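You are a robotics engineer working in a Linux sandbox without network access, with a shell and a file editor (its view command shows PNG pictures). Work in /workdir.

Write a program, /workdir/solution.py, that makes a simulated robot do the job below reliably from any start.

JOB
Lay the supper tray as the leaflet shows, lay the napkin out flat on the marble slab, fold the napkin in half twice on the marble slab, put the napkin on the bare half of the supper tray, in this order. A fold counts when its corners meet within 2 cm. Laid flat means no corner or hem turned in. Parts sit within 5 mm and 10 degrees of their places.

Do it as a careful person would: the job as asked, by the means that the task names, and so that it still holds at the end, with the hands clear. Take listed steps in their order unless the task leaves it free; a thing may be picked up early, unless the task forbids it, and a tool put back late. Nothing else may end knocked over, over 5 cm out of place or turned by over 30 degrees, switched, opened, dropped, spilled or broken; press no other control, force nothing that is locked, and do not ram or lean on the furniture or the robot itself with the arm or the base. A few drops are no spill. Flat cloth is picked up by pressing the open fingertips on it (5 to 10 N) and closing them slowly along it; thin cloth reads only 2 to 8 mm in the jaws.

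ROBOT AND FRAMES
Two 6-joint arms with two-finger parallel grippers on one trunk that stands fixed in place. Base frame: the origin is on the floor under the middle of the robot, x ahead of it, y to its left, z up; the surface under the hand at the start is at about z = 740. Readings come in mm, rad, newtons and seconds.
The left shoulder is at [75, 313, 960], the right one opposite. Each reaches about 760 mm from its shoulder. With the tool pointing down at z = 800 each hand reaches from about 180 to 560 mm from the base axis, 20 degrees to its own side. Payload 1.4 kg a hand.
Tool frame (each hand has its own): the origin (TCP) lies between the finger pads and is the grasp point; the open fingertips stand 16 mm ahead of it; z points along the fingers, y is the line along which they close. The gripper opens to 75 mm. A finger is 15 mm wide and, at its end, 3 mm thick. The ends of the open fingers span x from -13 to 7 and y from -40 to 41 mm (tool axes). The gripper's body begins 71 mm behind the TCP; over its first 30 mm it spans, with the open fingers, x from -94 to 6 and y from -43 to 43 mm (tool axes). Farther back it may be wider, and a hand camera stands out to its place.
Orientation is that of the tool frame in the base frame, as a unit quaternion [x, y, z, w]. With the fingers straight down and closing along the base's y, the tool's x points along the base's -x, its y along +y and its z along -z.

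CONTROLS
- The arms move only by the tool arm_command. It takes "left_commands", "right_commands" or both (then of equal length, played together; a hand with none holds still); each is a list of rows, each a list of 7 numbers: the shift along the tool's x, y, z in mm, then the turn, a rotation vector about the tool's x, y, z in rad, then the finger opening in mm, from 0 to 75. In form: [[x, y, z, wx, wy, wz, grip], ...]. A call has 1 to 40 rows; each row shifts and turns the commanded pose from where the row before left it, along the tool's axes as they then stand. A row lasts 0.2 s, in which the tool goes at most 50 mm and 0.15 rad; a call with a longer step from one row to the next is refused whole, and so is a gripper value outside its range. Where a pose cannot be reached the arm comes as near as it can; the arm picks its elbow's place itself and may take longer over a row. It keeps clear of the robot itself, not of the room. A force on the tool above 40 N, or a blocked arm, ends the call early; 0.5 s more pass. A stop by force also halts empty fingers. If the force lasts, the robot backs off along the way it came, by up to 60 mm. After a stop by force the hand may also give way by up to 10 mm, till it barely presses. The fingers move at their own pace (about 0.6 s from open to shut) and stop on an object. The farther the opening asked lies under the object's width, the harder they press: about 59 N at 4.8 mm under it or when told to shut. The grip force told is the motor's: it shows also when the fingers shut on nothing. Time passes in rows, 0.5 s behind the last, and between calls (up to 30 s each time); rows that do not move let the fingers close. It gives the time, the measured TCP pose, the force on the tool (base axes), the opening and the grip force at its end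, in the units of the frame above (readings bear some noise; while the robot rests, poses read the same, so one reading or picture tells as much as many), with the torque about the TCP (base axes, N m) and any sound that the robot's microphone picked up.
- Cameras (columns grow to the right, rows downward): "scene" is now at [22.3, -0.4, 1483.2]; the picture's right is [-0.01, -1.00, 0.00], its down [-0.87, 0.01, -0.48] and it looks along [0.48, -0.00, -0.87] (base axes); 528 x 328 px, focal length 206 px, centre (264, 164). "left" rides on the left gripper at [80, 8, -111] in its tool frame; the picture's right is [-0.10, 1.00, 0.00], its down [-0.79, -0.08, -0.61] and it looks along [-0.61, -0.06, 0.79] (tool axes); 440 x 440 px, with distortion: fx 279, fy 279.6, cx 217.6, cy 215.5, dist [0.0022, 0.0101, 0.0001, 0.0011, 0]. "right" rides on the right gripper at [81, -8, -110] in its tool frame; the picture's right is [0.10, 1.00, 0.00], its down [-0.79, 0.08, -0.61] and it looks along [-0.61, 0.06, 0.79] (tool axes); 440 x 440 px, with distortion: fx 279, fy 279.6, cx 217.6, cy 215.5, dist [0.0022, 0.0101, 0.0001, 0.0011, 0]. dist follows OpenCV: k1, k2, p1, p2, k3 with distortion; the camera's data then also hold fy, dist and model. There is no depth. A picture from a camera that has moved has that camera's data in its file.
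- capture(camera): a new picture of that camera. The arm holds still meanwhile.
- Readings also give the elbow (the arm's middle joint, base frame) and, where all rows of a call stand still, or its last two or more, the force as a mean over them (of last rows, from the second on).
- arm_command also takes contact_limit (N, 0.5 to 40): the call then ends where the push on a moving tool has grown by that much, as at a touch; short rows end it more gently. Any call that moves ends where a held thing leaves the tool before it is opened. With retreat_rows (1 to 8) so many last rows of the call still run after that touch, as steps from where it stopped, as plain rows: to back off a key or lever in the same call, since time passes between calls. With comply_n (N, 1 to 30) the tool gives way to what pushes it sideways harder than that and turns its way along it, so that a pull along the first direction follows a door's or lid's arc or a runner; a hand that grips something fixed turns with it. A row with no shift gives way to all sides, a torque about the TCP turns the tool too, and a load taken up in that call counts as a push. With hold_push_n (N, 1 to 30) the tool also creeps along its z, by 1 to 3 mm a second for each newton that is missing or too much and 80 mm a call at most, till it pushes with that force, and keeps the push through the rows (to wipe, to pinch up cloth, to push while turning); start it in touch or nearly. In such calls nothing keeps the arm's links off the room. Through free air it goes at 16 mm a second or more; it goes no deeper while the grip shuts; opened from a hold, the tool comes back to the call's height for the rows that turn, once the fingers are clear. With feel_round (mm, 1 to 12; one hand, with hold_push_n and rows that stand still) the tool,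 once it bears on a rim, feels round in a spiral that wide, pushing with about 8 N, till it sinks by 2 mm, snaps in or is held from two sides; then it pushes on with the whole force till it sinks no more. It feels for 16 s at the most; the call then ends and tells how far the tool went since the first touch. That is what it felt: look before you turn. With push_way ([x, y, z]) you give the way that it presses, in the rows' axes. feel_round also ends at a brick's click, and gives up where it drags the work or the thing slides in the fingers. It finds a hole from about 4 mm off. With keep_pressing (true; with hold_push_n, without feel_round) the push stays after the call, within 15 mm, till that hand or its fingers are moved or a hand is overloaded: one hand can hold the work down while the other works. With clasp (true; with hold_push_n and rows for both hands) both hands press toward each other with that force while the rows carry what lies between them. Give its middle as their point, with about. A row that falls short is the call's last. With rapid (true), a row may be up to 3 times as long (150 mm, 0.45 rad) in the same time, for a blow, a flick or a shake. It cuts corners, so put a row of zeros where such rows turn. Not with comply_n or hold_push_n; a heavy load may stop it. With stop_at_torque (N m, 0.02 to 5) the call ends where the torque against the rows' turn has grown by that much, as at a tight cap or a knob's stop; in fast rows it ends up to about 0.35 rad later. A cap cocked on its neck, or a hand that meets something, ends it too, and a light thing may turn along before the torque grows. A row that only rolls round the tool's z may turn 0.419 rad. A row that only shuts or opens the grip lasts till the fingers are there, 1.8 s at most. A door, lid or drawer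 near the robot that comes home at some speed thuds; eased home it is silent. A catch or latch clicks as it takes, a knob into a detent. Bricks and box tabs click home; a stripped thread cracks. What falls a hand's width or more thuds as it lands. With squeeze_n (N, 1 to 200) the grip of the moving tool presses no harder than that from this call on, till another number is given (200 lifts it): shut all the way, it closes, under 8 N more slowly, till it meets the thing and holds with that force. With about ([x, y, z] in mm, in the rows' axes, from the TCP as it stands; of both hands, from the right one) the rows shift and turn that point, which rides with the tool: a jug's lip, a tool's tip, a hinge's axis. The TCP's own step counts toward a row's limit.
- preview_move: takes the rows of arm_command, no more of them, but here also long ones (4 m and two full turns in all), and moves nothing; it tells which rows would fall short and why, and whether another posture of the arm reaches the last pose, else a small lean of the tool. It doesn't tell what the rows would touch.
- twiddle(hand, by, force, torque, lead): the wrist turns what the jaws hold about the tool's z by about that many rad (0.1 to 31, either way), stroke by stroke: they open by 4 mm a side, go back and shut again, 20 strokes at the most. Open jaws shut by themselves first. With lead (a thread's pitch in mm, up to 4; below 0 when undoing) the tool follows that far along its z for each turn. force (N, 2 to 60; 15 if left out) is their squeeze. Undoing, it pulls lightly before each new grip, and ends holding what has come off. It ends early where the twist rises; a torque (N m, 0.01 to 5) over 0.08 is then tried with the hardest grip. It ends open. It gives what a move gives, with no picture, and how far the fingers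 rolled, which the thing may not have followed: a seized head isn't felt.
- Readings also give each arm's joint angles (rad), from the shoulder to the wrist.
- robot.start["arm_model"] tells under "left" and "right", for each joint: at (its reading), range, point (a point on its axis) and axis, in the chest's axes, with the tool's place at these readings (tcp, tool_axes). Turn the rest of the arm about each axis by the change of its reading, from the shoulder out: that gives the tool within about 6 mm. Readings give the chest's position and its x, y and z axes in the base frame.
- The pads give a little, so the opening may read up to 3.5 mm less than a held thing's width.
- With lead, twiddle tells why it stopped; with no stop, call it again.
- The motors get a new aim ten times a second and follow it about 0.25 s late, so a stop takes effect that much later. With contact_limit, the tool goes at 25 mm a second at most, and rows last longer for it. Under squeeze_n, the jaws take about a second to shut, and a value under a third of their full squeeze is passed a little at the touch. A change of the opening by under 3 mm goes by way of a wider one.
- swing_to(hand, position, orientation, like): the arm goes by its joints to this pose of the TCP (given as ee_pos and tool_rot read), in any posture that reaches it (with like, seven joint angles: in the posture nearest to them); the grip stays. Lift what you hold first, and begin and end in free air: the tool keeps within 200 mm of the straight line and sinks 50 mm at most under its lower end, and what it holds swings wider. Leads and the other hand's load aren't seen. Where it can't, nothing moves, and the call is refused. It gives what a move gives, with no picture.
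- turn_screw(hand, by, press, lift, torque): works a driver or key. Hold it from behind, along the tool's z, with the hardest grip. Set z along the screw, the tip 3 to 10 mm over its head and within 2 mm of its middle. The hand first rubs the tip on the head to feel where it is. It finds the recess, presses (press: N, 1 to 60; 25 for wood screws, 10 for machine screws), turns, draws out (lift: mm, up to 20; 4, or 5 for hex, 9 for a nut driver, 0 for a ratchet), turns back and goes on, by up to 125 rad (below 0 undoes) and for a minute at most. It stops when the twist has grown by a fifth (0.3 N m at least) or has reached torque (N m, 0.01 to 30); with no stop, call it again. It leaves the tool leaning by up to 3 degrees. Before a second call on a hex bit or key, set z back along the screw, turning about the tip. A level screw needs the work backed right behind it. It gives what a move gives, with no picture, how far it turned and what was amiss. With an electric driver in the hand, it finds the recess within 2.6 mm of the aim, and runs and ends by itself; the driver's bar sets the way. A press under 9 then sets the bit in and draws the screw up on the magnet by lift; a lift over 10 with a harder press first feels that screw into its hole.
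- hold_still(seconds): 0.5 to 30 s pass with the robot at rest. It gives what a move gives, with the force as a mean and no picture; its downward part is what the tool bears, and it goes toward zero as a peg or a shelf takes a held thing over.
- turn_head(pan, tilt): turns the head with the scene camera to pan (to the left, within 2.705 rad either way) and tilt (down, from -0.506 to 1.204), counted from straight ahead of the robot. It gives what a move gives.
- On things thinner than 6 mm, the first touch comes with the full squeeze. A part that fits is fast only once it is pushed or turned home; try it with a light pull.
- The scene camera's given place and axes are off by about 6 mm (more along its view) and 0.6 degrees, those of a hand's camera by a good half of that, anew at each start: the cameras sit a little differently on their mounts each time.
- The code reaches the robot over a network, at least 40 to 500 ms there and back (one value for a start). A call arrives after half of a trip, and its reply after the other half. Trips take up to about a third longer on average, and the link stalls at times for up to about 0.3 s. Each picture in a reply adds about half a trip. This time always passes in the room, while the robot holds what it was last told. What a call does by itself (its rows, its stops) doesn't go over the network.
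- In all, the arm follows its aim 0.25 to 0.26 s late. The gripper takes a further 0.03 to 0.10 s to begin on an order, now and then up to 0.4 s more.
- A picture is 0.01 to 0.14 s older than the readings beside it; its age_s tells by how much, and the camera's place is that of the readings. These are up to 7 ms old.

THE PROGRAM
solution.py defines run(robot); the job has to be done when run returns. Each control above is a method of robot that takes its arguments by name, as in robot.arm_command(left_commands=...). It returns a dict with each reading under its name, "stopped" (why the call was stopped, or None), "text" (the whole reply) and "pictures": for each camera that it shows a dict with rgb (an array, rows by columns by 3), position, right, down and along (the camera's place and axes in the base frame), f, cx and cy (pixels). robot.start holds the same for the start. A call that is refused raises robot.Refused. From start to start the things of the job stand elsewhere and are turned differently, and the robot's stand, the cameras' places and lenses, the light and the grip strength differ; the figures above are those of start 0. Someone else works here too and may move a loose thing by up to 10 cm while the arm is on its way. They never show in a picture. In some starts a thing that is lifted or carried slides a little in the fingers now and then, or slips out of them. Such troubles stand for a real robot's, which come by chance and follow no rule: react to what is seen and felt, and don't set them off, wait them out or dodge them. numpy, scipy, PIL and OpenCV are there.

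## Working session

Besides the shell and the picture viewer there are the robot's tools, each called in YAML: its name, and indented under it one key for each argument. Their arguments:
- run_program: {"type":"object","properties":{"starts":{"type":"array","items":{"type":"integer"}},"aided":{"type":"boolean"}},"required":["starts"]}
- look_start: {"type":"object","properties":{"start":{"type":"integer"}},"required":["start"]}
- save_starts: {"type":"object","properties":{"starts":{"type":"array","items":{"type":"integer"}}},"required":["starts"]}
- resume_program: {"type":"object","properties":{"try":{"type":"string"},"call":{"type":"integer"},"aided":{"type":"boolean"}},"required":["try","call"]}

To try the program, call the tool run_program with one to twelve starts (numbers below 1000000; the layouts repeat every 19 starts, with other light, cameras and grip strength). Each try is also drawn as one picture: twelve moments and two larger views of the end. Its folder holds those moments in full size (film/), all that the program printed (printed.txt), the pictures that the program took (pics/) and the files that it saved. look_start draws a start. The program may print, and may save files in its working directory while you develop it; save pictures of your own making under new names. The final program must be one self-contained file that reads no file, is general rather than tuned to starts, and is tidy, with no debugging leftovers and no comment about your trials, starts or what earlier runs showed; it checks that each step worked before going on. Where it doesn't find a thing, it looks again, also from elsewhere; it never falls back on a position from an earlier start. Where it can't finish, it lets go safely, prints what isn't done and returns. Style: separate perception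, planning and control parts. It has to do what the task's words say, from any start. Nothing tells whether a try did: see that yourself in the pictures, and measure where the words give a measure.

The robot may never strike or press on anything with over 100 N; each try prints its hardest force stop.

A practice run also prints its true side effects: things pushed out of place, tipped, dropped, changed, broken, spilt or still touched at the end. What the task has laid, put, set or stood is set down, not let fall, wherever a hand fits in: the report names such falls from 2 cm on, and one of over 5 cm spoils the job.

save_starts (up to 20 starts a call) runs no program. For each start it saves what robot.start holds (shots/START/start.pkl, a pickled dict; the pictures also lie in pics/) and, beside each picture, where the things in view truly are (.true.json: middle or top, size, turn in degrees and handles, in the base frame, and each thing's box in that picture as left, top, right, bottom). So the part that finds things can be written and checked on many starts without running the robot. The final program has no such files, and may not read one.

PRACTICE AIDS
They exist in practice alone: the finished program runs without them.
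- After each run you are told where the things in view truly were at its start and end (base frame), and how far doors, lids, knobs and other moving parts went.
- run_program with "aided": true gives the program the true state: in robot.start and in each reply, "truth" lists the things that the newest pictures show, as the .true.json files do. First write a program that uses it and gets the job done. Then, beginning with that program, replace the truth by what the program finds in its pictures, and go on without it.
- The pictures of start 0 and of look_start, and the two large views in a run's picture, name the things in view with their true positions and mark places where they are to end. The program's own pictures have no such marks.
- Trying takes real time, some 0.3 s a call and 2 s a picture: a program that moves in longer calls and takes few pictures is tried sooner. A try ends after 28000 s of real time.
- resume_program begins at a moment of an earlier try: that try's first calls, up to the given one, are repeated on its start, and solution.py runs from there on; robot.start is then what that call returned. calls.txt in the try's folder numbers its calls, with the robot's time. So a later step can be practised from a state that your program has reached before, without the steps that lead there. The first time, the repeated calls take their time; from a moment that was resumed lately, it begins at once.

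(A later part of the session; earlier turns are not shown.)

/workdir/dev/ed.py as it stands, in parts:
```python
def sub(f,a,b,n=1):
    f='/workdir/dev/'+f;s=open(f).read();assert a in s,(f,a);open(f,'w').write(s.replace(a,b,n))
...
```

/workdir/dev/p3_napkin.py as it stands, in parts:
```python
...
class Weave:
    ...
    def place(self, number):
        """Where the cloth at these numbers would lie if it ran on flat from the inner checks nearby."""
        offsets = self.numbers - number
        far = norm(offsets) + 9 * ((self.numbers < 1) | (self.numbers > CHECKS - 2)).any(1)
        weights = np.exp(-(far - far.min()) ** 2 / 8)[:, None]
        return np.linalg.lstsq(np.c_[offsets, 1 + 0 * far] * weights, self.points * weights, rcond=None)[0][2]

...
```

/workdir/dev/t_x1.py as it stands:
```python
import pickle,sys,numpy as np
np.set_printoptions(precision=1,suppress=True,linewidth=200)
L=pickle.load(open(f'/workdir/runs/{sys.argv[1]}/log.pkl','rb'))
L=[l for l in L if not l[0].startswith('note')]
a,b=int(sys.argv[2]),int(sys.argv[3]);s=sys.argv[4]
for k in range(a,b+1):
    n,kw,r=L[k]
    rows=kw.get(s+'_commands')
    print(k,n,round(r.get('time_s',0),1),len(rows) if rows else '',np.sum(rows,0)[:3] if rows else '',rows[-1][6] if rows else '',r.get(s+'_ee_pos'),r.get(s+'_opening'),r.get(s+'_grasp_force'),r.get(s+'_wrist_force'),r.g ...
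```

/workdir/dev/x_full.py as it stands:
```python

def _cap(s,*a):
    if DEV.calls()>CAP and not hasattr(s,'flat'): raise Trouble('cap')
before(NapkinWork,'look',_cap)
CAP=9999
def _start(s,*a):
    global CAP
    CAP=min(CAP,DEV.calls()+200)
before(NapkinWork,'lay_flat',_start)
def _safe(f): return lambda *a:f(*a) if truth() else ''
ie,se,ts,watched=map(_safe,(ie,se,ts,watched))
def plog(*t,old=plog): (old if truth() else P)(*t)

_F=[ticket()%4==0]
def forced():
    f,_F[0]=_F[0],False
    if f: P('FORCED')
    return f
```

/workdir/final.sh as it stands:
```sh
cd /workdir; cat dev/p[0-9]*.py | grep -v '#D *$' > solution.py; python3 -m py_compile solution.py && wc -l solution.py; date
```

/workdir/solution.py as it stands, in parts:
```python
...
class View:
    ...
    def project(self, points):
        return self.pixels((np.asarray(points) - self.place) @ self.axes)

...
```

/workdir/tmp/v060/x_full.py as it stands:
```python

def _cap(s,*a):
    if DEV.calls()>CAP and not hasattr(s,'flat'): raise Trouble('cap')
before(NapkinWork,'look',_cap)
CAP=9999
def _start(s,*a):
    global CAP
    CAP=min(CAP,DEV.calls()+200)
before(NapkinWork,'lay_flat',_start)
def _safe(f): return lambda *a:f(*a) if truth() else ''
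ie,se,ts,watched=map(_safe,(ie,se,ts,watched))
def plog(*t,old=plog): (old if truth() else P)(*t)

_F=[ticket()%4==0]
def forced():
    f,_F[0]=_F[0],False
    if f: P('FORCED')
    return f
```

```bash
cd /workdir && awk '$1>=219 && $1<=365' runs/060_start857/out.txt | grep -v "^2[6-9]" | cut -c1-110 | head -40; grep -B3 "157 TROUB" runs/060_start839/out.txt | cut -c1-120; python3 dev/t_x1.py 060_start839 150 156 left | grep -i "stop\|reach" | cut -c1-260; sed -n '717p;962p' solution.py
```

```text
219 shut 11.0 [-0.1  1.1  0.4]
221 held   [-5.   0.4 12.4] -58.0
223 seat   q 0.51 [-4.9  0.3 12.3] -58.0
225 seat   q 0.55 [-5.4  0.2 12.3] -58.0
227 seat   q 0.53 [-5.5  0.3 12.3] -58.0
231 seat   q 0.56 [-5.5  0.2 12.3] -58.0
231 down 
234 seat   q 0.55 [-5.5  0.2 12.3] -58.0
238 seat   q 0.56 [-5.5  0.3 12.3] -58.0
238 down 
241 seat   q 0.57 [-5.4  0.2 12.3] -58.0
245 seat   q 0.57 [-5.3  0.2 12.3] -58.0
245 down 
252 found spoon 0.52 
252 seated? spoon  [ 0.2 57.   0.1]
252 PLAN spoon left 34 True [411.5  -8.2 761.7] [-0.  1.  0.] [ 0.   0.1 -1. ]
254 hover 0.43 
259 shut 24.5 [ 1.5 -1.2  0.3]
304 found spoon 0.47 
304 seated? spoon  [ 0.3 57.   0.3]
304 PLAN spoon left 34 True [408.7 -10.2 762.7] [-0.  1.  0.] [-0.1  0.  -1. ]
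306 hover 0.44 
311 shut 23.8 [ 0.7 -0.3  1. ]
313 TROUBLE the fingers missed the spoon [None, None]
322 found spoon 0.45 
322 seated? spoon  [ 0.8 57.   0.1]
322 PLAN spoon right 34 True [407.6  -9.8 761.7] [-0.  1.  0.] [-0.  0. -1.]
326 hover 0.57 
331 shut 11.0 [0.5 2.2 2. ]
333 held SLID  [ 2.4 -0.2  5.8] -58.0
335 seat   q 0.55 [ 2.1 -0.2  5.8] -58.0
337 seat   q 0.52 [ 2.  -0.2  5.9] -58.0
339 seat   q 0.51 [ 2.1 -0.2  5.8] -58.0
343 seat   q 0.53 [ 2.  -0.1  5.8] -58.0
343 down 
346 seat   q 0.56 [ 2.  -0.1  5.8] -58.0
349 seat   q 0.55 [ 2.  -0.1  5.8] -58.0
349 down 
356 found spoon 0.51 
356 seated? spoon  [ 0.4 57.   0.1]
148 hover 0.41 
153 shut 28.4 [ 1.5 -1.3 -0.1]
155 held   [ 6.6  0.1 11. ] -56.0
157 TROUBLE an arm was stopped on its way [None, None]
156 arm_command 307.7 34 [ 725.3 -229.7 -214.9] 0.0 [497.1, 498.3, 846.6] 0.0 40.1 [-5.9, -1.7, -0.4] stopped in row 13 (left hand): the held thing left the tool; the commanded pose is now the measured one []
                pixels = view.project(places + height * ways + aside * np.r_[0.6, -0.6, 1.3 + 4 / radius, -1.3 - 4 / radius][:, None, None] * radius)
        rim = np.array([[self.weave.place(at) for at in row] for row in np.linspace(self.weave.corners, np.roll(self.weave.corners, -1, 0), 13)])
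```

```bash
cd /workdir/dev && cat > /tmp/e.py <<'E'
from ed import *
sub('p2_things.py',"""                pixels = view.project(places + height * ways + aside * np.r_[0.6, -0.6, 1.3 + 4 / radius, -1.3 - 4 / radius][:, None, None] * radius)
""","""                shares = np.r_[0.6, -0.6, 1.3 + 4 / radius, -1.3 - 4 / radius]
                pixels = view.project(places + height * ways + aside * shares[:, None, None] * radius)
""")
sub('p3_napkin.py',"""        rim = np.array([[self.weave.place(at) for at in row] for row in np.linspace(self.weave.corners, np.roll(self.weave.corners, -1, 0), 13)])
""","""        numbers = np.linspace(self.weave.corners, np.roll(self.weave.corners, -1, 0), 13)
        rim = np.array([[self.weave.place(number) for number in row] for row in numbers])
""")
E
PYTHONPATH=. python3 /tmp/e.py; grep -n "shares" p2_things.py; cd ..; sh b.sh x_full.py x_cloth.py; timeout 100 python3 dev/fake.py 3 2>&1 | tail -3 | cut -c1-300; grep -c "STAGE tray" tmp/out.txt; sh final.sh; cp solution.py tmp/final061.py
```

```text
64:                shares, angles = combinations((np.arange(count) + 0.5) / count, heading(eye) + np.arccos(cosine) * np.r_[-1, 1])
65:                found.append((revolve(knot + np.outer(shares, run), angles), revolve(normal, angles), np.full(2 * count, colour)))
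161:                shares = np.r_[0.6, -0.6, 1.3 + 4 / radius, -1.3 - 4 / radius]
162:                pixels = view.project(places + height * ways + aside * shares[:, None, None] * radius)
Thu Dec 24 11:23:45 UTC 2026
real time 34 cpu 33 MB 326
3 ['13 [(2.5, -38, 0', '28 [(2.5, 88, 0), (2.5, 98, 40', '60 [(2.5, 0, 10), (2.5, -44, -5', '88 [(2.5, 90, 0), (2.5, 89, 10', '130 [(2.5, 90, 0), (2.5, 89, 10', '167 [(2.5, 0, 0', '224 [(2.5, -44, 0'] 

1
2565 solution.py
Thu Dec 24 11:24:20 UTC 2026
```

run_program:
  starts: [856,858,859,860,861,862,863,866,868,870]

```text
start 856: the program ran to its end; ended at 785 s after 456 calls; force stops 0; side effects: tray cream broken; spilled 46 ml or g; something was spilt; picture: runs/061_start856/film.png
truly, at the start (base frame, mm): pudding cup middle [477.0, 576.0, 773.0], turned 139.0 degrees; cream bottle middle [296.0, 362.0, 780.0], turned 69.0 degrees; cinnamon shaker middle [365.0, 348.0, 769.0], turned -90.0 degrees; pudding spoon middle [300.0, 492.0, 765.0], turned -93.0 degrees; napkin middle [382.0, 163.0, 758.0], its own corners [[403.0, 241.0, 741.0], [413.0, 116.0, 741.0], [347.0, 61.0, 741.0], [270.0, 209.0, 741.0]], 32% lying open; marble slab top [415.0, 180.0, 740.0], turned -90.0 degrees; bare half of the supper tray top [336.0, -150.0, 748.0], turned -90.0 degrees; supper tray middle [400.0, -150.0, 752.0], turned -90.0 degrees; serving board middle [395.0, 483.0, 750.0], turned -93.0 degrees
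truly, at the end (base frame, mm): pudding cup middle [523.0, -85.0, 775.0], turned 16.0 degrees; cinnamon shaker middle [365.0, 348.0, 769.0], turned -90.0 degrees; pudding spoon middle [300.0, 492.0, 765.0], turned -93.0 degrees; napkin middle [382.0, 163.0, 758.0], its own corners [[403.0, 241.0, 741.0], [413.0, 116.0, 741.0], [347.0, 61.0, 741.0], [270.0, 209.0, 741.0]], 32% lying open; marble slab top [415.0, 180.0, 740.0], turned -90.0 degrees; bare half of the supper tray top [337.0, -151.0, 748.0], turned -90.0 degrees; serving board middle [395.0, 483.0, 750.0], turned -93.0 degrees; coaster middle [325.0, -545.0, 743.0], turned -90.0 degrees; daisy pitcher middle [475.0, -548.0, 800.0], turned -90.0 degrees; left lid clip middle [435.0, -660.0, 833.0], turned to 70.0 degrees (shut 0.0, open 70.0); supper tray middle [401.0, -151.0, 752.0], turned -90.0 degrees; little crock middle [435.0, -770.0, 811.0], turned -90.0 degrees; little slow cooker middle [407.0, -770.0, 788.0], turned -90.0 degrees
truly, parts that move: left lid clip turns from 0 (shut) to 70 (open) degrees: 70 at the start, 70 to 70 on the way, 70 at the end
Not done: lay the tray, lay the napkin flat, fold it twice, put it on the tray, check the tray (the bottle is not in its place: the bottle is not in view)

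start 858: the program ran to its end; ended at 821 s after 375 calls; force stops 0; side effects: none; picture: runs/061_start858/film.png
truly, at the start (base frame, mm): pudding cup middle [571.0, 608.0, 767.0], turned 56.0 degrees; cream bottle middle [408.0, 746.0, 759.0], turned -171.0 degrees; cinnamon shaker middle [337.0, 726.0, 755.0], turned 12.0 degrees; pudding spoon middle [305.0, 595.0, 765.0], turned -79.0 degrees; napkin middle [382.0, 313.0, 758.0], its own corners [[403.0, 391.0, 741.0], [413.0, 266.0, 741.0], [347.0, 211.0, 741.0], [270.0, 359.0, 741.0]], 32% lying open; bare half of the supper tray top [336.0, 0.0, 748.0], turned -90.0 degrees; supper tray middle [400.0, 0.0, 752.0], turned -90.0 degrees; serving board middle [399.0, 609.0, 750.0], turned -79.0 degrees
truly, at the end (base frame, mm): pudding cup middle [843.0, 911.0, 768.0], turned -154.0 degrees; cream bottle middle [408.0, 746.0, 759.0], turned -171.0 degrees; cinnamon shaker middle [337.0, 726.0, 755.0], turned 12.0 degrees; pudding spoon middle [304.0, 595.0, 765.0], turned -79.0 degrees; napkin middle [382.0, 313.0, 758.0], its own corners [[403.0, 391.0, 741.0], [413.0, 266.0, 741.0], [347.0, 211.0, 741.0], [270.0, 359.0, 741.0]], 32% lying open; bare half of the supper tray top [336.0, 0.0, 748.0], turned -90.0 degrees; left lid clip middle [435.0, -510.0, 833.0], turned to 70.0 degrees (shut 0.0, open 70.0); coaster middle [325.0, -395.0, 743.0], turned -90.0 degrees; daisy pitcher middle [475.0, -398.0, 800.0], turned -90.0 degrees; serving board middle [398.0, 609.0, 750.0], turned -79.0 degrees; little cooker dial middle [333.0, -620.0, 777.0], turned to 0.0 degrees (shut 0.0, open 180.0); little crock middle [435.0, -620.0, 811.0], turned -90.0 degrees; little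 slow cooker middle [407.0, -620.0, 788.0], turned -90.0 degrees; right lid clip middle [435.0, -730.0, 833.0], turned to 70.0 degrees (shut 0.0, open 70.0)
truly, parts that move: left lid clip turns from 0 (shut) to 70 (open) degrees: 70 at the start, 70 to 70 on the way, 70 at the end; right lid clip turns from 0 (shut) to 70 (open) degrees: 70 at the start, 70 to 70 on the way, 70 at the end; little cooker dial turns from 0 (shut) to 180 (open) degrees: 0 at the start, 0 to 0 on the way, 0 at the end
Not done: lay the tray, lay the napkin flat, fold it twice, put it on the tray, check the tray (the cup is not in its place: the cup is not in view)

start 859: the program ran to its end; ended at 1098 s after 432 calls; force stops 0; side effects: none; picture: runs/061_start859/film.png
truly, at the start (base frame, mm): pudding cup middle [322.0, 435.0, 767.0], turned 55.0 degrees; cream bottle middle [317.0, 672.0, 790.0], turned 147.0 degrees; cinnamon shaker middle [394.0, 674.0, 779.0], turned -1.0 degrees; pudding spoon middle [251.0, 596.0, 765.0], turned -82.0 degrees; napkin middle [332.0, 263.0, 758.0], its own corners [[353.0, 341.0, 741.0], [363.0, 216.0, 741.0], [297.0, 161.0, 741.0], [220.0, 309.0, 741.0]], 32% lying open; marble slab top [365.0, 280.0, 740.0], turned -90.0 degrees; bare half of the supper tray top [286.0, -50.0, 748.0], turned -90.0 degrees; supper tray middle [350.0, -50.0, 752.0], turned -90.0 degrees; serving board middle [345.0, 605.0, 750.0], turned -82.0 degrees; supper tray leaflet middle [697.0, 286.0, 873.0], turned -94.0 degrees
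truly, at the end (base frame, mm): pudding cup middle [473.0, 15.0, 775.0], turned -3.0 degrees; cream bottle middle [477.0, -59.0, 788.0], turned 57.0 degrees; cinnamon shaker middle [478.0, -123.0, 777.0], turned 177.0 degrees; pudding spoon middle [414.0, -41.0, 762.0], turned -91.0 degrees; napkin middle [287.0, -38.0, 751.0], its own corners [[337.0, 45.0, 749.0], [340.0, 47.0, 749.0], [340.0, 48.0, 750.0], [338.0, 38.0, 752.0]], 26% lying open; marble slab top [365.0, 280.0, 740.0], turned -90.0 degrees; bare half of the supper tray top [286.0, -50.0, 748.0], turned -90.0 degrees; daisy pitcher middle [425.0, -448.0, 800.0], turned -90.0 degrees; left lid clip middle [385.0, -560.0, 833.0], turned to 70.0 degrees (shut 0.0, open 70.0); coaster middle [275.0, -445.0, 743.0], turned -90.0 degrees; serving board middle [345.0, 605.0, 750.0], turned -82.0 degrees; little crock middle [385.0, -670.0, 811.0], turned -90.0 degrees; little cooker dial middle [283.0, -670.0, 777.0], turned to 0.0 degrees (shut 0.0, open 180.0); little slow cooker middle [357.0, -670.0, 788.0], turned -90.0 degrees; supper tray middle [350.0, -50.0, 752.0], turned -90.0 degrees
truly, parts that move: left lid clip turns from 0 (shut) to 70 (open) degrees: 70 at the start, 70 to 70 on the way, 70 at the end; little cooker dial turns from 0 (shut) to 180 (open) degrees: 0 at the start, 0 to 0 on the way, 0 at the end; right lid clip turns from 0 (shut) to 70 (open) degrees: 70 at the start, 70 to 70 on the way, 70 at the end

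start 860: the program ran to its end; ended at 1161 s after 484 calls; force stops 0; side effects: none; picture: runs/061_start860/film.png
truly, at the start (base frame, mm): pudding cup middle [428.0, 424.0, 767.0], turned 161.0 degrees; cream bottle middle [320.0, 587.0, 790.0], turned 132.0 degrees; cinnamon shaker middle [353.0, 385.0, 769.0], turned -53.0 degrees; pudding spoon middle [239.0, 574.0, 765.0], turned -100.0 degrees; napkin middle [332.0, 213.0, 758.0], its own corners [[353.0, 291.0, 741.0], [363.0, 166.0, 741.0], [297.0, 111.0, 741.0], [219.0, 259.0, 741.0]], 32% lying open; marble slab top [365.0, 230.0, 740.0], turned -90.0 degrees; bare half of the supper tray top [286.0, -100.0, 748.0], turned -90.0 degrees; supper tray middle [350.0, -100.0, 752.0], turned -90.0 degrees; serving board middle [331.0, 554.0, 750.0], turned -100.0 degrees
truly, at the end (base frame, mm): pudding cup middle [473.0, -34.0, 775.0], turned 109.0 degrees; cream bottle middle [478.0, -109.0, 788.0], turned 42.0 degrees; cinnamon shaker middle [477.0, -172.0, 777.0], turned 97.0 degrees; pudding spoon middle [415.0, -91.0, 762.0], turned -90.0 degrees; napkin middle [290.0, -87.0, 752.0], its own corners [[351.0, -9.0, 749.0], [336.0, -7.0, 750.0], [356.0, -9.0, 755.0], [352.0, -12.0, 757.0]], 26% lying open; marble slab top [365.0, 230.0, 740.0], turned -90.0 degrees; bare half of the supper tray top [286.0, -100.0, 748.0], turned -90.0 degrees; daisy pitcher middle [425.0, -498.0, 800.0], turned -90.0 degrees; serving board middle [331.0, 554.0, 750.0], turned -100.0 degrees; coaster middle [275.0, -495.0, 743.0], turned -90.0 degrees; left lid clip middle [385.0, -610.0, 833.0], turned to 70.0 degrees (shut 0.0, open 70.0); little crock middle [385.0, -720.0, 811.0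], turned -90.0 degrees; supper tray middle [350.0, -100.0, 752.0], turned -90.0 degrees; little slow cooker middle [357.0, -720.0, 788.0], turned -90.0 degrees
truly, parts that move: left lid clip turns from 0 (shut) to 70 (open) degrees: 70 at the start, 70 to 70 on the way, 70 at the end; little cooker dial turns from 0 (shut) to 180 (open) degrees: 0 at the start, 0 to 0 on the way, 0 at the end

start 861: the program ran to its end; ended at 1788 s after 760 calls; force stops 0; side effects: none; picture: runs/061_start861/film.png
truly, at the start (base frame, mm): pudding cup middle [339.0, 390.0, 767.0], turned -132.0 degrees; cream bottle middle [415.0, 464.0, 790.0], turned -134.0 degrees; cinnamon shaker middle [332.0, 615.0, 769.0], turned -71.0 degrees; pudding spoon middle [245.0, 538.0, 765.0], turned -106.0 degrees; napkin middle [332.0, 213.0, 758.0], its own corners [[353.0, 291.0, 741.0], [363.0, 166.0, 741.0], [297.0, 111.0, 741.0], [220.0, 259.0, 741.0]], 32% lying open; marble slab top [365.0, 230.0, 740.0], turned -90.0 degrees; bare half of the supper tray top [286.0, -100.0, 748.0], turned -90.0 degrees; supper tray middle [350.0, -100.0, 752.0], turned -90.0 degrees; serving board middle [335.0, 510.0, 750.0], turned -106.0 degrees; supper tray leaflet middle [690.0, 229.0, 873.0], turned -84.0 degrees
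truly, at the end (base frame, mm): pudding cup middle [473.0, -35.0, 775.0], turned 169.0 degrees; cream bottle middle [477.0, -109.0, 788.0], turned 144.0 degrees; cinnamon shaker middle [477.0, -173.0, 777.0], turned 94.0 degrees; pudding spoon middle [415.0, -92.0, 763.0], turned -91.0 degrees; napkin middle [285.0, -111.0, 752.0], its own corners [[344.0, -39.0, 749.0], [352.0, -38.0, 759.0], [358.0, -38.0, 749.0], [346.0, -37.0, 751.0]], 25% lying open; marble slab top [365.0, 230.0, 740.0], turned -90.0 degrees; bare half of the supper tray top [286.0, -100.0, 748.0], turned -90.0 degrees; daisy pitcher middle [425.0, -498.0, 800.0], turned -90.0 degrees; serving board middle [335.0, 510.0, 750.0], turned -106.0 degrees; coaster middle [275.0, -495.0, 743.0], turned -90.0 degrees; left lid clip middle [385.0, -610.0, 833.0], turned to 70.0 degrees (shut 0.0, open 70.0); little crock middle [385.0, -720.0, 811.0], turned -90.0 degrees; supper tray middle [350.0, -100.0, 752.0], turned -90.0 degrees; little cooker dial middle [283.0, -720.0, 777.0], turned to 0.0 degrees (shut 0.0, open 180.0); little slow cooker middle [357.0, -720.0, 788.0], turned -90.0 degrees
truly, parts that move: left lid clip turns from 0 (shut) to 70 (open) degrees: 70 at the start, 70 to 70 on the way, 70 at the end; little cooker dial turns from 0 (shut) to 180 (open) degrees: 0 at the start, 0 to 0 on the way, 0 at the end

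start 862: the program ran to its end; ended at 1206 s after 515 calls; force stops 0; side effects: none; picture: runs/061_start862/film.png
truly, at the start (base frame, mm): pudding cup middle [439.0, 498.0, 777.0], turned -133.0 degrees; cream bottle middle [298.0, 679.0, 780.0], turned -99.0 degrees; cinnamon shaker middle [463.0, 596.0, 779.0], turned 175.0 degrees; pudding spoon middle [234.0, 567.0, 765.0], turned -92.0 degrees; napkin middle [332.0, 263.0, 758.0], its own corners [[353.0, 341.0, 741.0], [363.0, 216.0, 741.0], [296.0, 161.0, 741.0], [219.0, 309.0, 741.0]], 32% lying open; marble slab top [365.0, 280.0, 740.0], turned -90.0 degrees; bare half of the supper tray top [286.0, -50.0, 748.0], turned -90.0 degrees; supper tray middle [350.0, -50.0, 752.0], turned -90.0 degrees; serving board middle [328.0, 559.0, 750.0], turned -92.0 degrees
truly, at the end (base frame, mm): pudding cup middle [472.0, 15.0, 775.0], turned 159.0 degrees; cream bottle middle [478.0, -58.0, 788.0], turned 156.0 degrees; cinnamon shaker middle [476.0, -124.0, 777.0], turned 133.0 degrees; pudding spoon middle [413.0, -46.0, 763.0], turned -88.0 degrees; napkin middle [283.0, -37.0, 752.0], its own corners [[332.0, 49.0, 749.0], [333.0, 52.0, 749.0], [333.0, 47.0, 751.0], [324.0, 40.0, 756.0]], 25% lying open; marble slab top [365.0, 280.0, 740.0], turned -90.0 degrees; bare half of the supper tray top [286.0, -50.0, 748.0], turned -90.0 degrees; daisy pitcher middle [425.0, -448.0, 800.0], turned -90.0 degrees; left lid clip middle [385.0, -560.0, 833.0], turned to 70.0 degrees (shut 0.0, open 70.0); coaster middle [275.0, -445.0, 743.0], turned -90.0 degrees; serving board middle [328.0, 559.0, 750.0], turned -92.0 degrees; little crock middle [385.0, -670.0, 811.0],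 turned -90.0 degrees; little cooker dial middle [283.0, -670.0, 777.0], turned to 0.0 degrees (shut 0.0, open 180.0); little slow cooker middle [357.0, -670.0, 788.0], turned -90.0 degrees; supper tray middle [350.0, -50.0, 752.0], turned -90.0 degrees
truly, parts that move: left lid clip turns from 0 (shut) to 70 (open) degrees: 70 at the start, 70 to 70 on the way, 70 at the end; little cooker dial turns from 0 (shut) to 180 (open) degrees: 0 at the start, 0 to 0 on the way, 0 at the end; right lid clip turns from 0 (shut) to 70 (open) degrees: 70 at the start, 70 to 70 on the way, 70 at the end

start 863: the program ran to its end; ended at 968 s after 480 calls; force stops 0; side effects: none; picture: runs/061_start863/film.png
truly, at the start (base frame, mm): pudding cup middle [359.0, 544.0, 767.0], turned 29.0 degrees; cream bottle middle [171.0, 486.0, 780.0], turned -167.0 degrees; cinnamon shaker middle [448.0, 400.0, 779.0], turned -92.0 degrees; pudding spoon middle [258.0, 385.0, 765.0], turned -85.0 degrees; napkin middle [332.0, 113.0, 758.0], its own corners [[353.0, 191.0, 741.0], [363.0, 66.0, 741.0], [297.0, 11.0, 741.0], [220.0, 159.0, 741.0]], 32% lying open; marble slab top [365.0, 130.0, 740.0], turned -90.0 degrees; bare half of the supper tray top [286.0, -200.0, 748.0], turned -90.0 degrees; supper tray middle [350.0, -200.0, 752.0], turned -90.0 degrees; serving board middle [352.0, 391.0, 750.0], turned -85.0 degrees
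truly, at the end (base frame, mm): pudding cup middle [473.0, -135.0, 775.0], turned -54.0 degrees; cream bottle middle [478.0, -208.0, 788.0], turned -152.0 degrees; cinnamon shaker middle [477.0, -273.0, 777.0], turned 119.0 degrees; pudding spoon middle [413.0, -192.0, 762.0], turned -90.0 degrees; napkin middle [300.0, -221.0, 753.0], its own corners [[381.0, -177.0, 749.0], [382.0, -173.0, 750.0], [393.0, -180.0, 758.0], [386.0, -173.0, 758.0]], 25% lying open; marble slab top [365.0, 130.0, 740.0], turned -90.0 degrees; bare half of the supper tray top [286.0, -200.0, 748.0], turned -90.0 degrees; serving board middle [353.0, 391.0, 750.0], turned -85.0 degrees; daisy pitcher middle [425.0, -598.0, 800.0], turned -90.0 degrees; coaster middle [275.0, -595.0, 743.0], turned -90.0 degrees; supper tray middle [350.0, -200.0, 752.0], turned -90.0 degrees; left lid clip middle [385.0, -710.0, 833.0], turned to 70.0 degrees (shut 0.0, open 70.0)
truly, parts that move: left lid clip turns from 0 (shut) to 70 (open) degrees: 70 at the start, 70 to 70 on the way, 70 at the end; tart box lid turns from 90 (shut) to 0 (open) degrees: 0 at the start, 0 to 0 on the way, 0 at the end

start 866: the program ran to its end; ended at 984 s after 439 calls; force stops 0; side effects: none; picture: runs/061_start866/film.png
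truly, at the start (base frame, mm): pudding cup middle [420.0, 357.0, 767.0], turned 3.0 degrees; cream bottle middle [449.0, 534.0, 790.0], turned -136.0 degrees; cinnamon shaker middle [380.0, 345.0, 755.0], turned -173.0 degrees; pudding spoon middle [290.0, 473.0, 765.0], turned -90.0 degrees; napkin middle [382.0, 163.0, 758.0], its own corners [[403.0, 241.0, 741.0], [413.0, 116.0, 741.0], [347.0, 61.0, 741.0], [270.0, 209.0, 741.0]], 32% lying open; bare half of the supper tray top [336.0, -150.0, 748.0], turned -90.0 degrees; serving board middle [385.0, 470.0, 750.0], turned -90.0 degrees; supper tray middle [400.0, -150.0, 752.0], turned -90.0 degrees
truly, at the end (base frame, mm): pudding cup middle [523.0, -83.0, 775.0], turned -41.0 degrees; cream bottle middle [528.0, -157.0, 788.0], turned 126.0 degrees; cinnamon shaker middle [528.0, -223.0, 777.0], turned 11.0 degrees; pudding spoon middle [464.0, -142.0, 762.0], turned -90.0 degrees; napkin middle [334.0, -140.0, 752.0], its own corners [[387.0, -56.0, 749.0], [389.0, -53.0, 749.0], [392.0, -59.0, 752.0], [375.0, -86.0, 770.0]], 25% lying open; marble slab top [415.0, 180.0, 740.0], turned -90.0 degrees; bare half of the supper tray top [336.0, -150.0, 748.0], turned -90.0 degrees; serving board middle [385.0, 470.0, 750.0], turned -90.0 degrees; coaster middle [325.0, -545.0, 743.0], turned -90.0 degrees; daisy pitcher middle [475.0, -548.0, 800.0], turned -90.0 degrees; left lid clip middle [435.0, -659.0, 833.0], turned to 70.0 degrees (shut 0.0, open 70.0); supper tray middle [400.0, -150.0, 752.0], turned -90.0 degrees; little crock middle [435.0, -770.0, 811.0], turned -90.0 degrees; little slow cooker middle [407.0, -770.0, 788.0], turned -90.0 degrees
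truly, parts that move: left lid clip turns from 0 (shut) to 70 (open) degrees: 70 at the start, 70 to 70 on the way, 70 at the end; little cooker dial turns from 0 (shut) to 180 (open) degrees: 0 at the start, 0 to 0 on the way, 0 at the end

start 868: the program ran to its end; ended at 383 s after 192 calls; force stops 0; side effects: none; picture: runs/061_start868/film.png
truly, at the start (base frame, mm): pudding cup middle [396.0, 541.0, 777.0], turned 153.0 degrees; cream bottle middle [331.0, 447.0, 790.0], turned 68.0 degrees; cinnamon shaker middle [176.0, 541.0, 769.0], turned 83.0 degrees; pudding spoon middle [244.0, 503.0, 765.0], turned -87.0 degrees; napkin middle [332.0, 213.0, 758.0], its own corners [[353.0, 291.0, 741.0], [363.0, 166.0, 741.0], [297.0, 111.0, 741.0], [219.0, 259.0, 741.0]], 32% lying open; marble slab top [365.0, 230.0, 740.0], turned -90.0 degrees; bare half of the supper tray top [286.0, -100.0, 748.0], turned -90.0 degrees; supper tray middle [350.0, -100.0, 752.0], turned -90.0 degrees; serving board middle [339.0, 504.0, 750.0], turned -87.0 degrees
truly, at the end (base frame, mm): pudding cup middle [473.0, -35.0, 775.0], turned 78.0 degrees; cream bottle middle [447.0, -75.0, 770.0], turned 68.0 degrees; napkin middle [332.0, 213.0, 758.0], its own corners [[353.0, 291.0, 741.0], [363.0, 166.0, 741.0], [297.0, 111.0, 741.0], [219.0, 259.0, 741.0]], 32% lying open; marble slab top [365.0, 230.0, 740.0], turned -90.0 degrees; bare half of the supper tray top [286.0, -100.0, 748.0], turned -90.0 degrees; daisy pitcher middle [425.0, -498.0, 800.0], turned -90.0 degrees; serving board middle [339.0, 504.0, 750.0], turned -87.0 degrees; coaster middle [275.0, -495.0, 743.0], turned -90.0 degrees; left lid clip middle [385.0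, -610.0, 833.0], turned to 70.0 degrees (shut 0.0, open 70.0); little crock middle [385.0, -720.0, 811.0], turned -90.0 degrees; supper tray middle [350.0, -100.0, 752.0], turned -90.0 degrees; little cooker dial middle [283.0, -720.0, 777.0], turned to 0.0 degrees (shut 0.0, open 180.0); little slow cooker middle [357.0, -720.0, 788.0], turned -90.0 degrees
truly, parts that move: left lid clip turns from 0 (shut) to 70 (open) degrees: 70 at the start, 70 to 70 on the way, 70 at the end; little cooker dial turns from 0 (shut) to 180 (open) degrees: 0 at the start, 0 to 0 on the way, 0 at the end
Not done: lay the tray, lay the napkin flat, fold it twice, put it on the tray, check the tray (the bottle is not in its place: the bottle can't be taken where it is)

start 870: the program ran to its end; ended at 1072 s after 508 calls; force stops 0; side effects: none; picture: runs/061_start870/film.png
truly, at the start (base frame, mm): pudding cup middle [411.0, 410.0, 773.0], turned -178.0 degrees; cream bottle middle [351.0, 653.0, 759.0], turned -8.0 degrees; cinnamon shaker middle [379.0, 507.0, 779.0], turned 56.0 degrees; pudding spoon middle [249.0, 540.0, 765.0], turned -99.0 degrees; napkin middle [332.0, 213.0, 758.0], its own corners [[353.0, 291.0, 741.0], [363.0, 166.0, 741.0], [297.0, 111.0, 741.0], [220.0, 259.0, 741.0]], 32% lying open; bare half of the supper tray top [286.0, -100.0, 748.0], turned -90.0 degrees; supper tray middle [350.0, -100.0, 752.0], turned -90.0 degrees; serving board middle [343.0, 522.0, 750.0], turned -99.0 degrees
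truly, at the end (base frame, mm): pudding cup middle [471.0, -33.0, 775.0], turned -132.0 degrees; cream bottle middle [475.0, -107.0, 788.0], turned 11.0 degrees; cinnamon shaker middle [476.0, -173.0, 777.0], turned -125.0 degrees; pudding spoon middle [413.0, -94.0, 762.0], turned -89.0 degrees; napkin middle [293.0, -105.0, 752.0], its own corners [[354.0, -36.0, 749.0], [359.0, -32.0, 750.0], [371.0, -40.0, 749.0], [361.0, -39.0, 758.0]], 25% lying open; marble slab top [365.0, 230.0, 740.0], turned -90.0 degrees; bare half of the supper tray top [285.0, -100.0, 748.0], turned -90.0 degrees; daisy pitcher middle [425.0, -498.0, 800.0], turned -90.0 degrees; serving board middle [346.0, 534.0, 750.0], turned -94.0 degrees; left lid clip middle [385.0, -610.0, 833.0], turned to 70.0 degrees (shut 0.0, open 70.0); coaster middle [275.0, -495.0, 743.0], turned -90.0 degrees; little crock middle [385.0, -720.0, 811.0], turned -90.0 degrees; little slow cooker middle [357.0, -720.0, 788.0], turned -90.0 degrees; supper tray middle [349.0, -100.0, 752.0], turned -90.0 degrees
truly, parts that move: little cooker dial turns from 0 (shut) to 180 (open) degrees: 0 at the start, 0 to 0 on the way, 0 at the end; left lid clip turns from 0 (shut) to 70 (open) degrees: 70 at the start, 70 to 70 on the way, 70 at the end
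```

```bash
cd /workdir; for s in 856 858 868 866; do echo == $s; grep -n -i -B2 "stop\|left the\|thud" runs/061_start$s/calls.txt | cut -c1-200 | head -8; done; sed -n '50,53p' runs/061_start858/calls.txt | cut -c1-200; ls runs/061_start868/pics | grep png | sed -n '18,60p' | tr '\n' ' '; echo; ls runs/061_start856/pics | grep png | sed -n '18,50p' | tr '\n' ' '; cat dev/p5_a_itemplan.py
```

```text
== 856
== 858
== 868
== 866
50 105.1 s arm_command
51 106.6 s arm_command
52 108.0 s arm_command
53 110.4 s arm_command
041_left.png 044_left.png 046_left.png 050_right.png 053_right.png 057_left.png 059_left.png 062_left.png 069_left.png 073_left.png 075_left.png 077_left.png 085_left.png 088_left.png 093_left.png 099_right.png 101_right.png 105_left.png 107_left.png 110_left.png 116_left.png 118_left.png 121_left.png 123_left.png 128_left.png 132_left.png 140_left.png 146_right.png 148_right.png 152_right.png 154_right.png 156_right.png 158_right.png 162_right.png 164_right.png 166_right.png 168_right.png 172_right.png 174_right.png 176_right.png 178_right.png 182_right.png 184_right.png 
041_left.png 043_left.png 046_left.png 050_right.png 053_right.png 057_left.png 059_left.png 062_left.png 071_left.png 074_left.png 076_left.png 078_left.png 082_left.png 086_left.png 094_left.png 097_left.png 103_left.png 106_left.png 111_left.png 114_left.png 122_left.png 126_left.png 131_left.png 135_left.png 142_left.png 149_right.png 151_right.png 155_left.png 157_left.png 160_left.png 173_right.png 175_right.png 179_left.png 

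# ======================================================================================
# Planning: hands on the items
# ======================================================================================

HOVER = 70.0


def ways_to_hold(item):
    """Poses of the tool in the item's axes, but for a spin about its z, and a cost for each."""
    rank, slant, depth = combinations(range(len(item.grips)), np.radians(np.arange(-150, 151, 7.5)), [0, 7, 12])
    axes = tool_axes(0 * slant, slant)
    places = np.outer(np.take(item.grips, rank), UP) - apply(axes, np.c_[depth / 3 - 3, 0 * depth, depth])
    end_on = np.abs(np.cos(slant + 0.6)) > 0.93     # the hand's camera would hardly see how it sits
    return (places, axes), 0.05 * rank + (depth / 15) ** 3 + 0.8 * end_on


def hold_options(model, item, pose, holds, opening, solids):
    """For each hold on the item at this pose: the cost of its best spin, and the motor angles from hovering down."""
    angles = np.arange(0, 360, 7.5) if item.stands else np.add.outer([0, 180], [-10, -5, 0, 5, 10]).ravel()
    spins = pose[1] @ about(UP, np.radians(angles))
    places, axes = pose[0] + apply(spins, holds[0][:, None]), spins @ holds[1][:, None]
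    costs, stops = np.full(axes.shape[:2], np.inf), np.zeros(axes.shape[:2] + (3, 6))
    chosen = np.argwhere((np.abs(axes[..., 2, 1]) < 0.72) & (axes[..., 2, 2] < -0.5))
    places, axes = places[tuple(chosen.T)], axes[tuple(chosen.T)]
    rise = unit(UP - axes[:, 2, 1:2] * axes[..., 1])
    q, good = model.solve(places[:, None] + rise[:, None] * np.c_[[HOVER, 25, 0]], axes[:, None])
    q, axes, chosen = q[good.all(1)], axes[good.all(1)], tuple(chosen[good.all(1)].T)
    if len(q):
        near = [Box([400, 0, TABLE_Z - 53], [900, 1500, 50])]
        near += [solid for solid in solids if solid.distance(pose[0]) < (420 if max(solid.half) > 200 else 190)]
        room = arm_clearance(model, q, opening, near).min(1)
        strain = np.maximum(0.3 - np.minimum(q - model.kin.low, model.kin.high - q), 0).sum(2).max(1)
        costs[chosen] = (np.where(room > 2.5, np.maximum(12 - room, 0) / 12, np.inf) + strain + 0.05 * q[:, -1, 5] ** 2
                         + 1.5 * np.maximum(0.9 - q[:, -1, 2], 0) + 2 * np.abs(axes[:, 2, 1]) + 1.5 * (1 + axes[:, 2, 2]))
        stops[chosen] = q
    best = np.arange(len(costs)), costs.argmin(1)
    return costs[best], stops[best]


def plan_transfer(models, item, goal, resting_places, solids):
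    """The first leg of the cheapest way to the goal, on which the item may be set down and taken anew.

    Gives the arm's number, the opening, the motor angles for taking the item, and the pose to set it down in."""
    holds, hold_costs = ways_to_hold(item)
    openings = np.minimum(2 * item.radius + np.array([22, 10]), 75)
    standing = [(spot - item.ends[0] * UP, np.eye(3)) for spot in resting_places if item.stands]
    lying_down = [(spot + (item.radius if item.stands else 5) * UP, lying(yaw))
                  for spot in resting_places[:3] for yaw in np.arange(8) * np.pi / 4]
    poses, costs = [], []
    for more, enough in (([item.pose, goal], 2.2), (standing, 6), (lying_down[:8], 6), (lying_down[8:], np.inf)):
        costs += [[[hold_options(model, item, pose, holds, opening, solids)[0] + 0.5 * narrow
                    for narrow, opening in enumerate(openings[:1] if poses else openings)] for model in models] for pose in more]
        poses += more
        least = np.array([np.min(cost, 1) for cost in costs])
        legs = least[:, None] + least + hold_costs + 1
        tipped = np.array([pose[1][2, 2] < goal[1][2, 2] - 0.3 for pose in poses])
        legs[1, tipped] = legs[tipped, 1] = legs[1, tipped] + 3.5      # held from the side, the camera hardly sees the holder
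        lengths, following = dijkstra(legs.min((2, 3)), indices=1, return_predecessors=True)
        if lengths[0] < enough:
            arm, hold = np.unravel_index(legs[0, following[0]].argmin(), legs.shape[2:])
            opening = openings[np.argmin(costs[0][arm], 0)[hold]]
            return arm, opening, hold_options(models[arm], item, item.pose, holds, opening, solids)[1][hold], poses[following[0]]
    raise Trouble(f"the {item.name} can't be taken where it is")


def plan_setting_down(model, item, held, target, solids):
    """Motor angles from hovering down, for an item whose pose in the tool's axes is held; it may lean a little."""
    leans = np.radians([0, -3, 3, -7, 7])
    axes = held[1].T @ about([0, 1, 0], leans)
    costs, stops = hold_options(model, item, target, (-axes @ held[0], axes), 2 * item.radius + 8, solids)
    if np.isinf(costs).all():
        raise Trouble(f"the {item.name} can't be set down as it is held")
    return stops[(costs + 15 * np.abs(leans)).argmin()]


def plan_close_view(model, now, point, earlier, screens, room):
    """Motor angles for a close, slanting look at a point, from another side than the earlier views."""
    yaw, tilt, aside, far = combinations(np.radians(np.arange(0, 360, 15.0)), np.radians(np.arange(-30, 46, 10.0)),
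                                         [-0.5, -0.25, 0, 0.25, 0.5], [215, 250, 300])
    offset, mount = model.mount()
    axes = about(way(yaw), aside) @ tool_axes(yaw, tilt)
    rays = axes @ mount @ unit([0, -0.35, 1])
    q, good = model.solve(point - far[:, None] * rays - axes @ offset, axes)
    q, rays = q[good], rays[good]
    cost = np.abs(np.arcsin(-rays[:, 2]) - 1) + far[good] / 300 + 0.1 * np.abs(q - now).max(1)
    cost += sum(2 * np.maximum(0.7 - norm(rays - unit(point - view.place)), 0) for view in earlier)
    cost += 0.5 * (clearance(point - rays[:, None] * np.arange(40, 140, 20)[:, None], 15, screens) < 0)
    q = q[np.argsort(cost)[:400]]
    return q[room(q) > 14]
```

```bash
cd /workdir && python3 -c "
import cv2,numpy as np
o=[cv2.imread(f'runs/061_start{s}/film.png')[:400] for s in (856,858,868)]
cv2.imwrite('tmp/a.png',np.vstack(o))"
```

```text
(no output)
```

View /workdir/tmp/a.png

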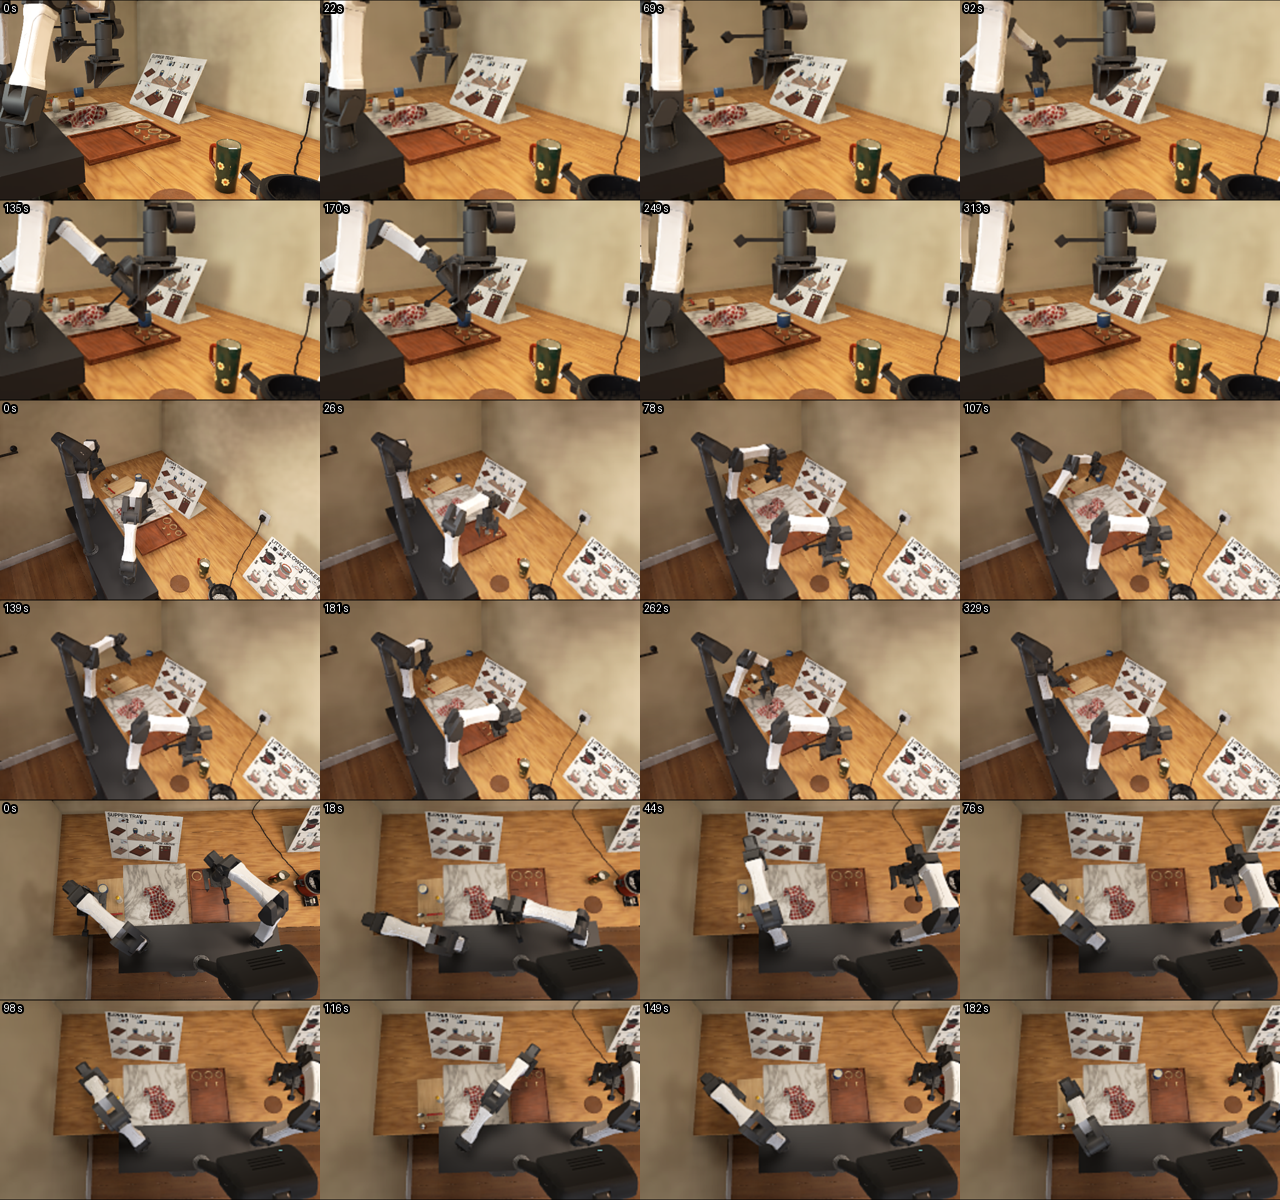

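```bash
cd /workdir && python3 - <<'E'
import cv2,numpy as np,glob,os
ims=[]
def add(s,ks):
    F=sorted(glob.glob(f'runs/061_start{s}/pics/*.png'))
    for k in ks:
        f=F[k] if k<0 else min(F,key=lambda f:abs(int(os.path.basename(f)[:3])-k))
        im=cv2.resize(cv2.imread(f),(230,230),interpolation=cv2.INTER_AREA);cv2.putText(im,f'{s} '+os.path.basename(f)[:5],(3,222),0,.55,(0,255,0),2);ims.append(im)
add(856,[122,126,131,135,142,149]);add(868,[88,93,110,121,123,128,132,140,146,156,158,166]);add(866,[-9,-8,-7,-6,-4,-3])
cv2.imwrite('tmp/a.png',np.vstack([np.hstack(ims[i:i+6]) for i in range(0,24,6)]))
E
sed -n '140,149p' runs/061_start856/calls.txt | tr '\n' ';'; echo; sed -n '54,58p' runs/061_start858/calls.txt | tr '\n' ';'; echo; sed -n '136,146p' runs/061_start868/calls.txt | tr '\n' ';'
```

```text
140 236.2 s swing_to;141 238.4 s arm_command;142 239.2 s swing_to;143 242.0 s arm_command;144 242.2 s capture;145 245.7 s arm_command;146 245.8 s capture;147 249.2 s arm_command;148 251.8 s arm_command;149 251.9 s capture;
54 114.1 s arm_command;55 116.1 s arm_command;56 117.5 s swing_to;57 122.8 s arm_command;58 123.1 s capture;
136 268.7 s arm_command;137 269.0 s capture;138 272.2 s arm_command;139 272.4 s capture;140 280.6 s swing_to;141 282.0 s arm_command;142 282.2 s capture;143 285.3 s arm_command;144 285.6 s capture;145 287.2 s arm_command;146 287.4 s capture;
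```

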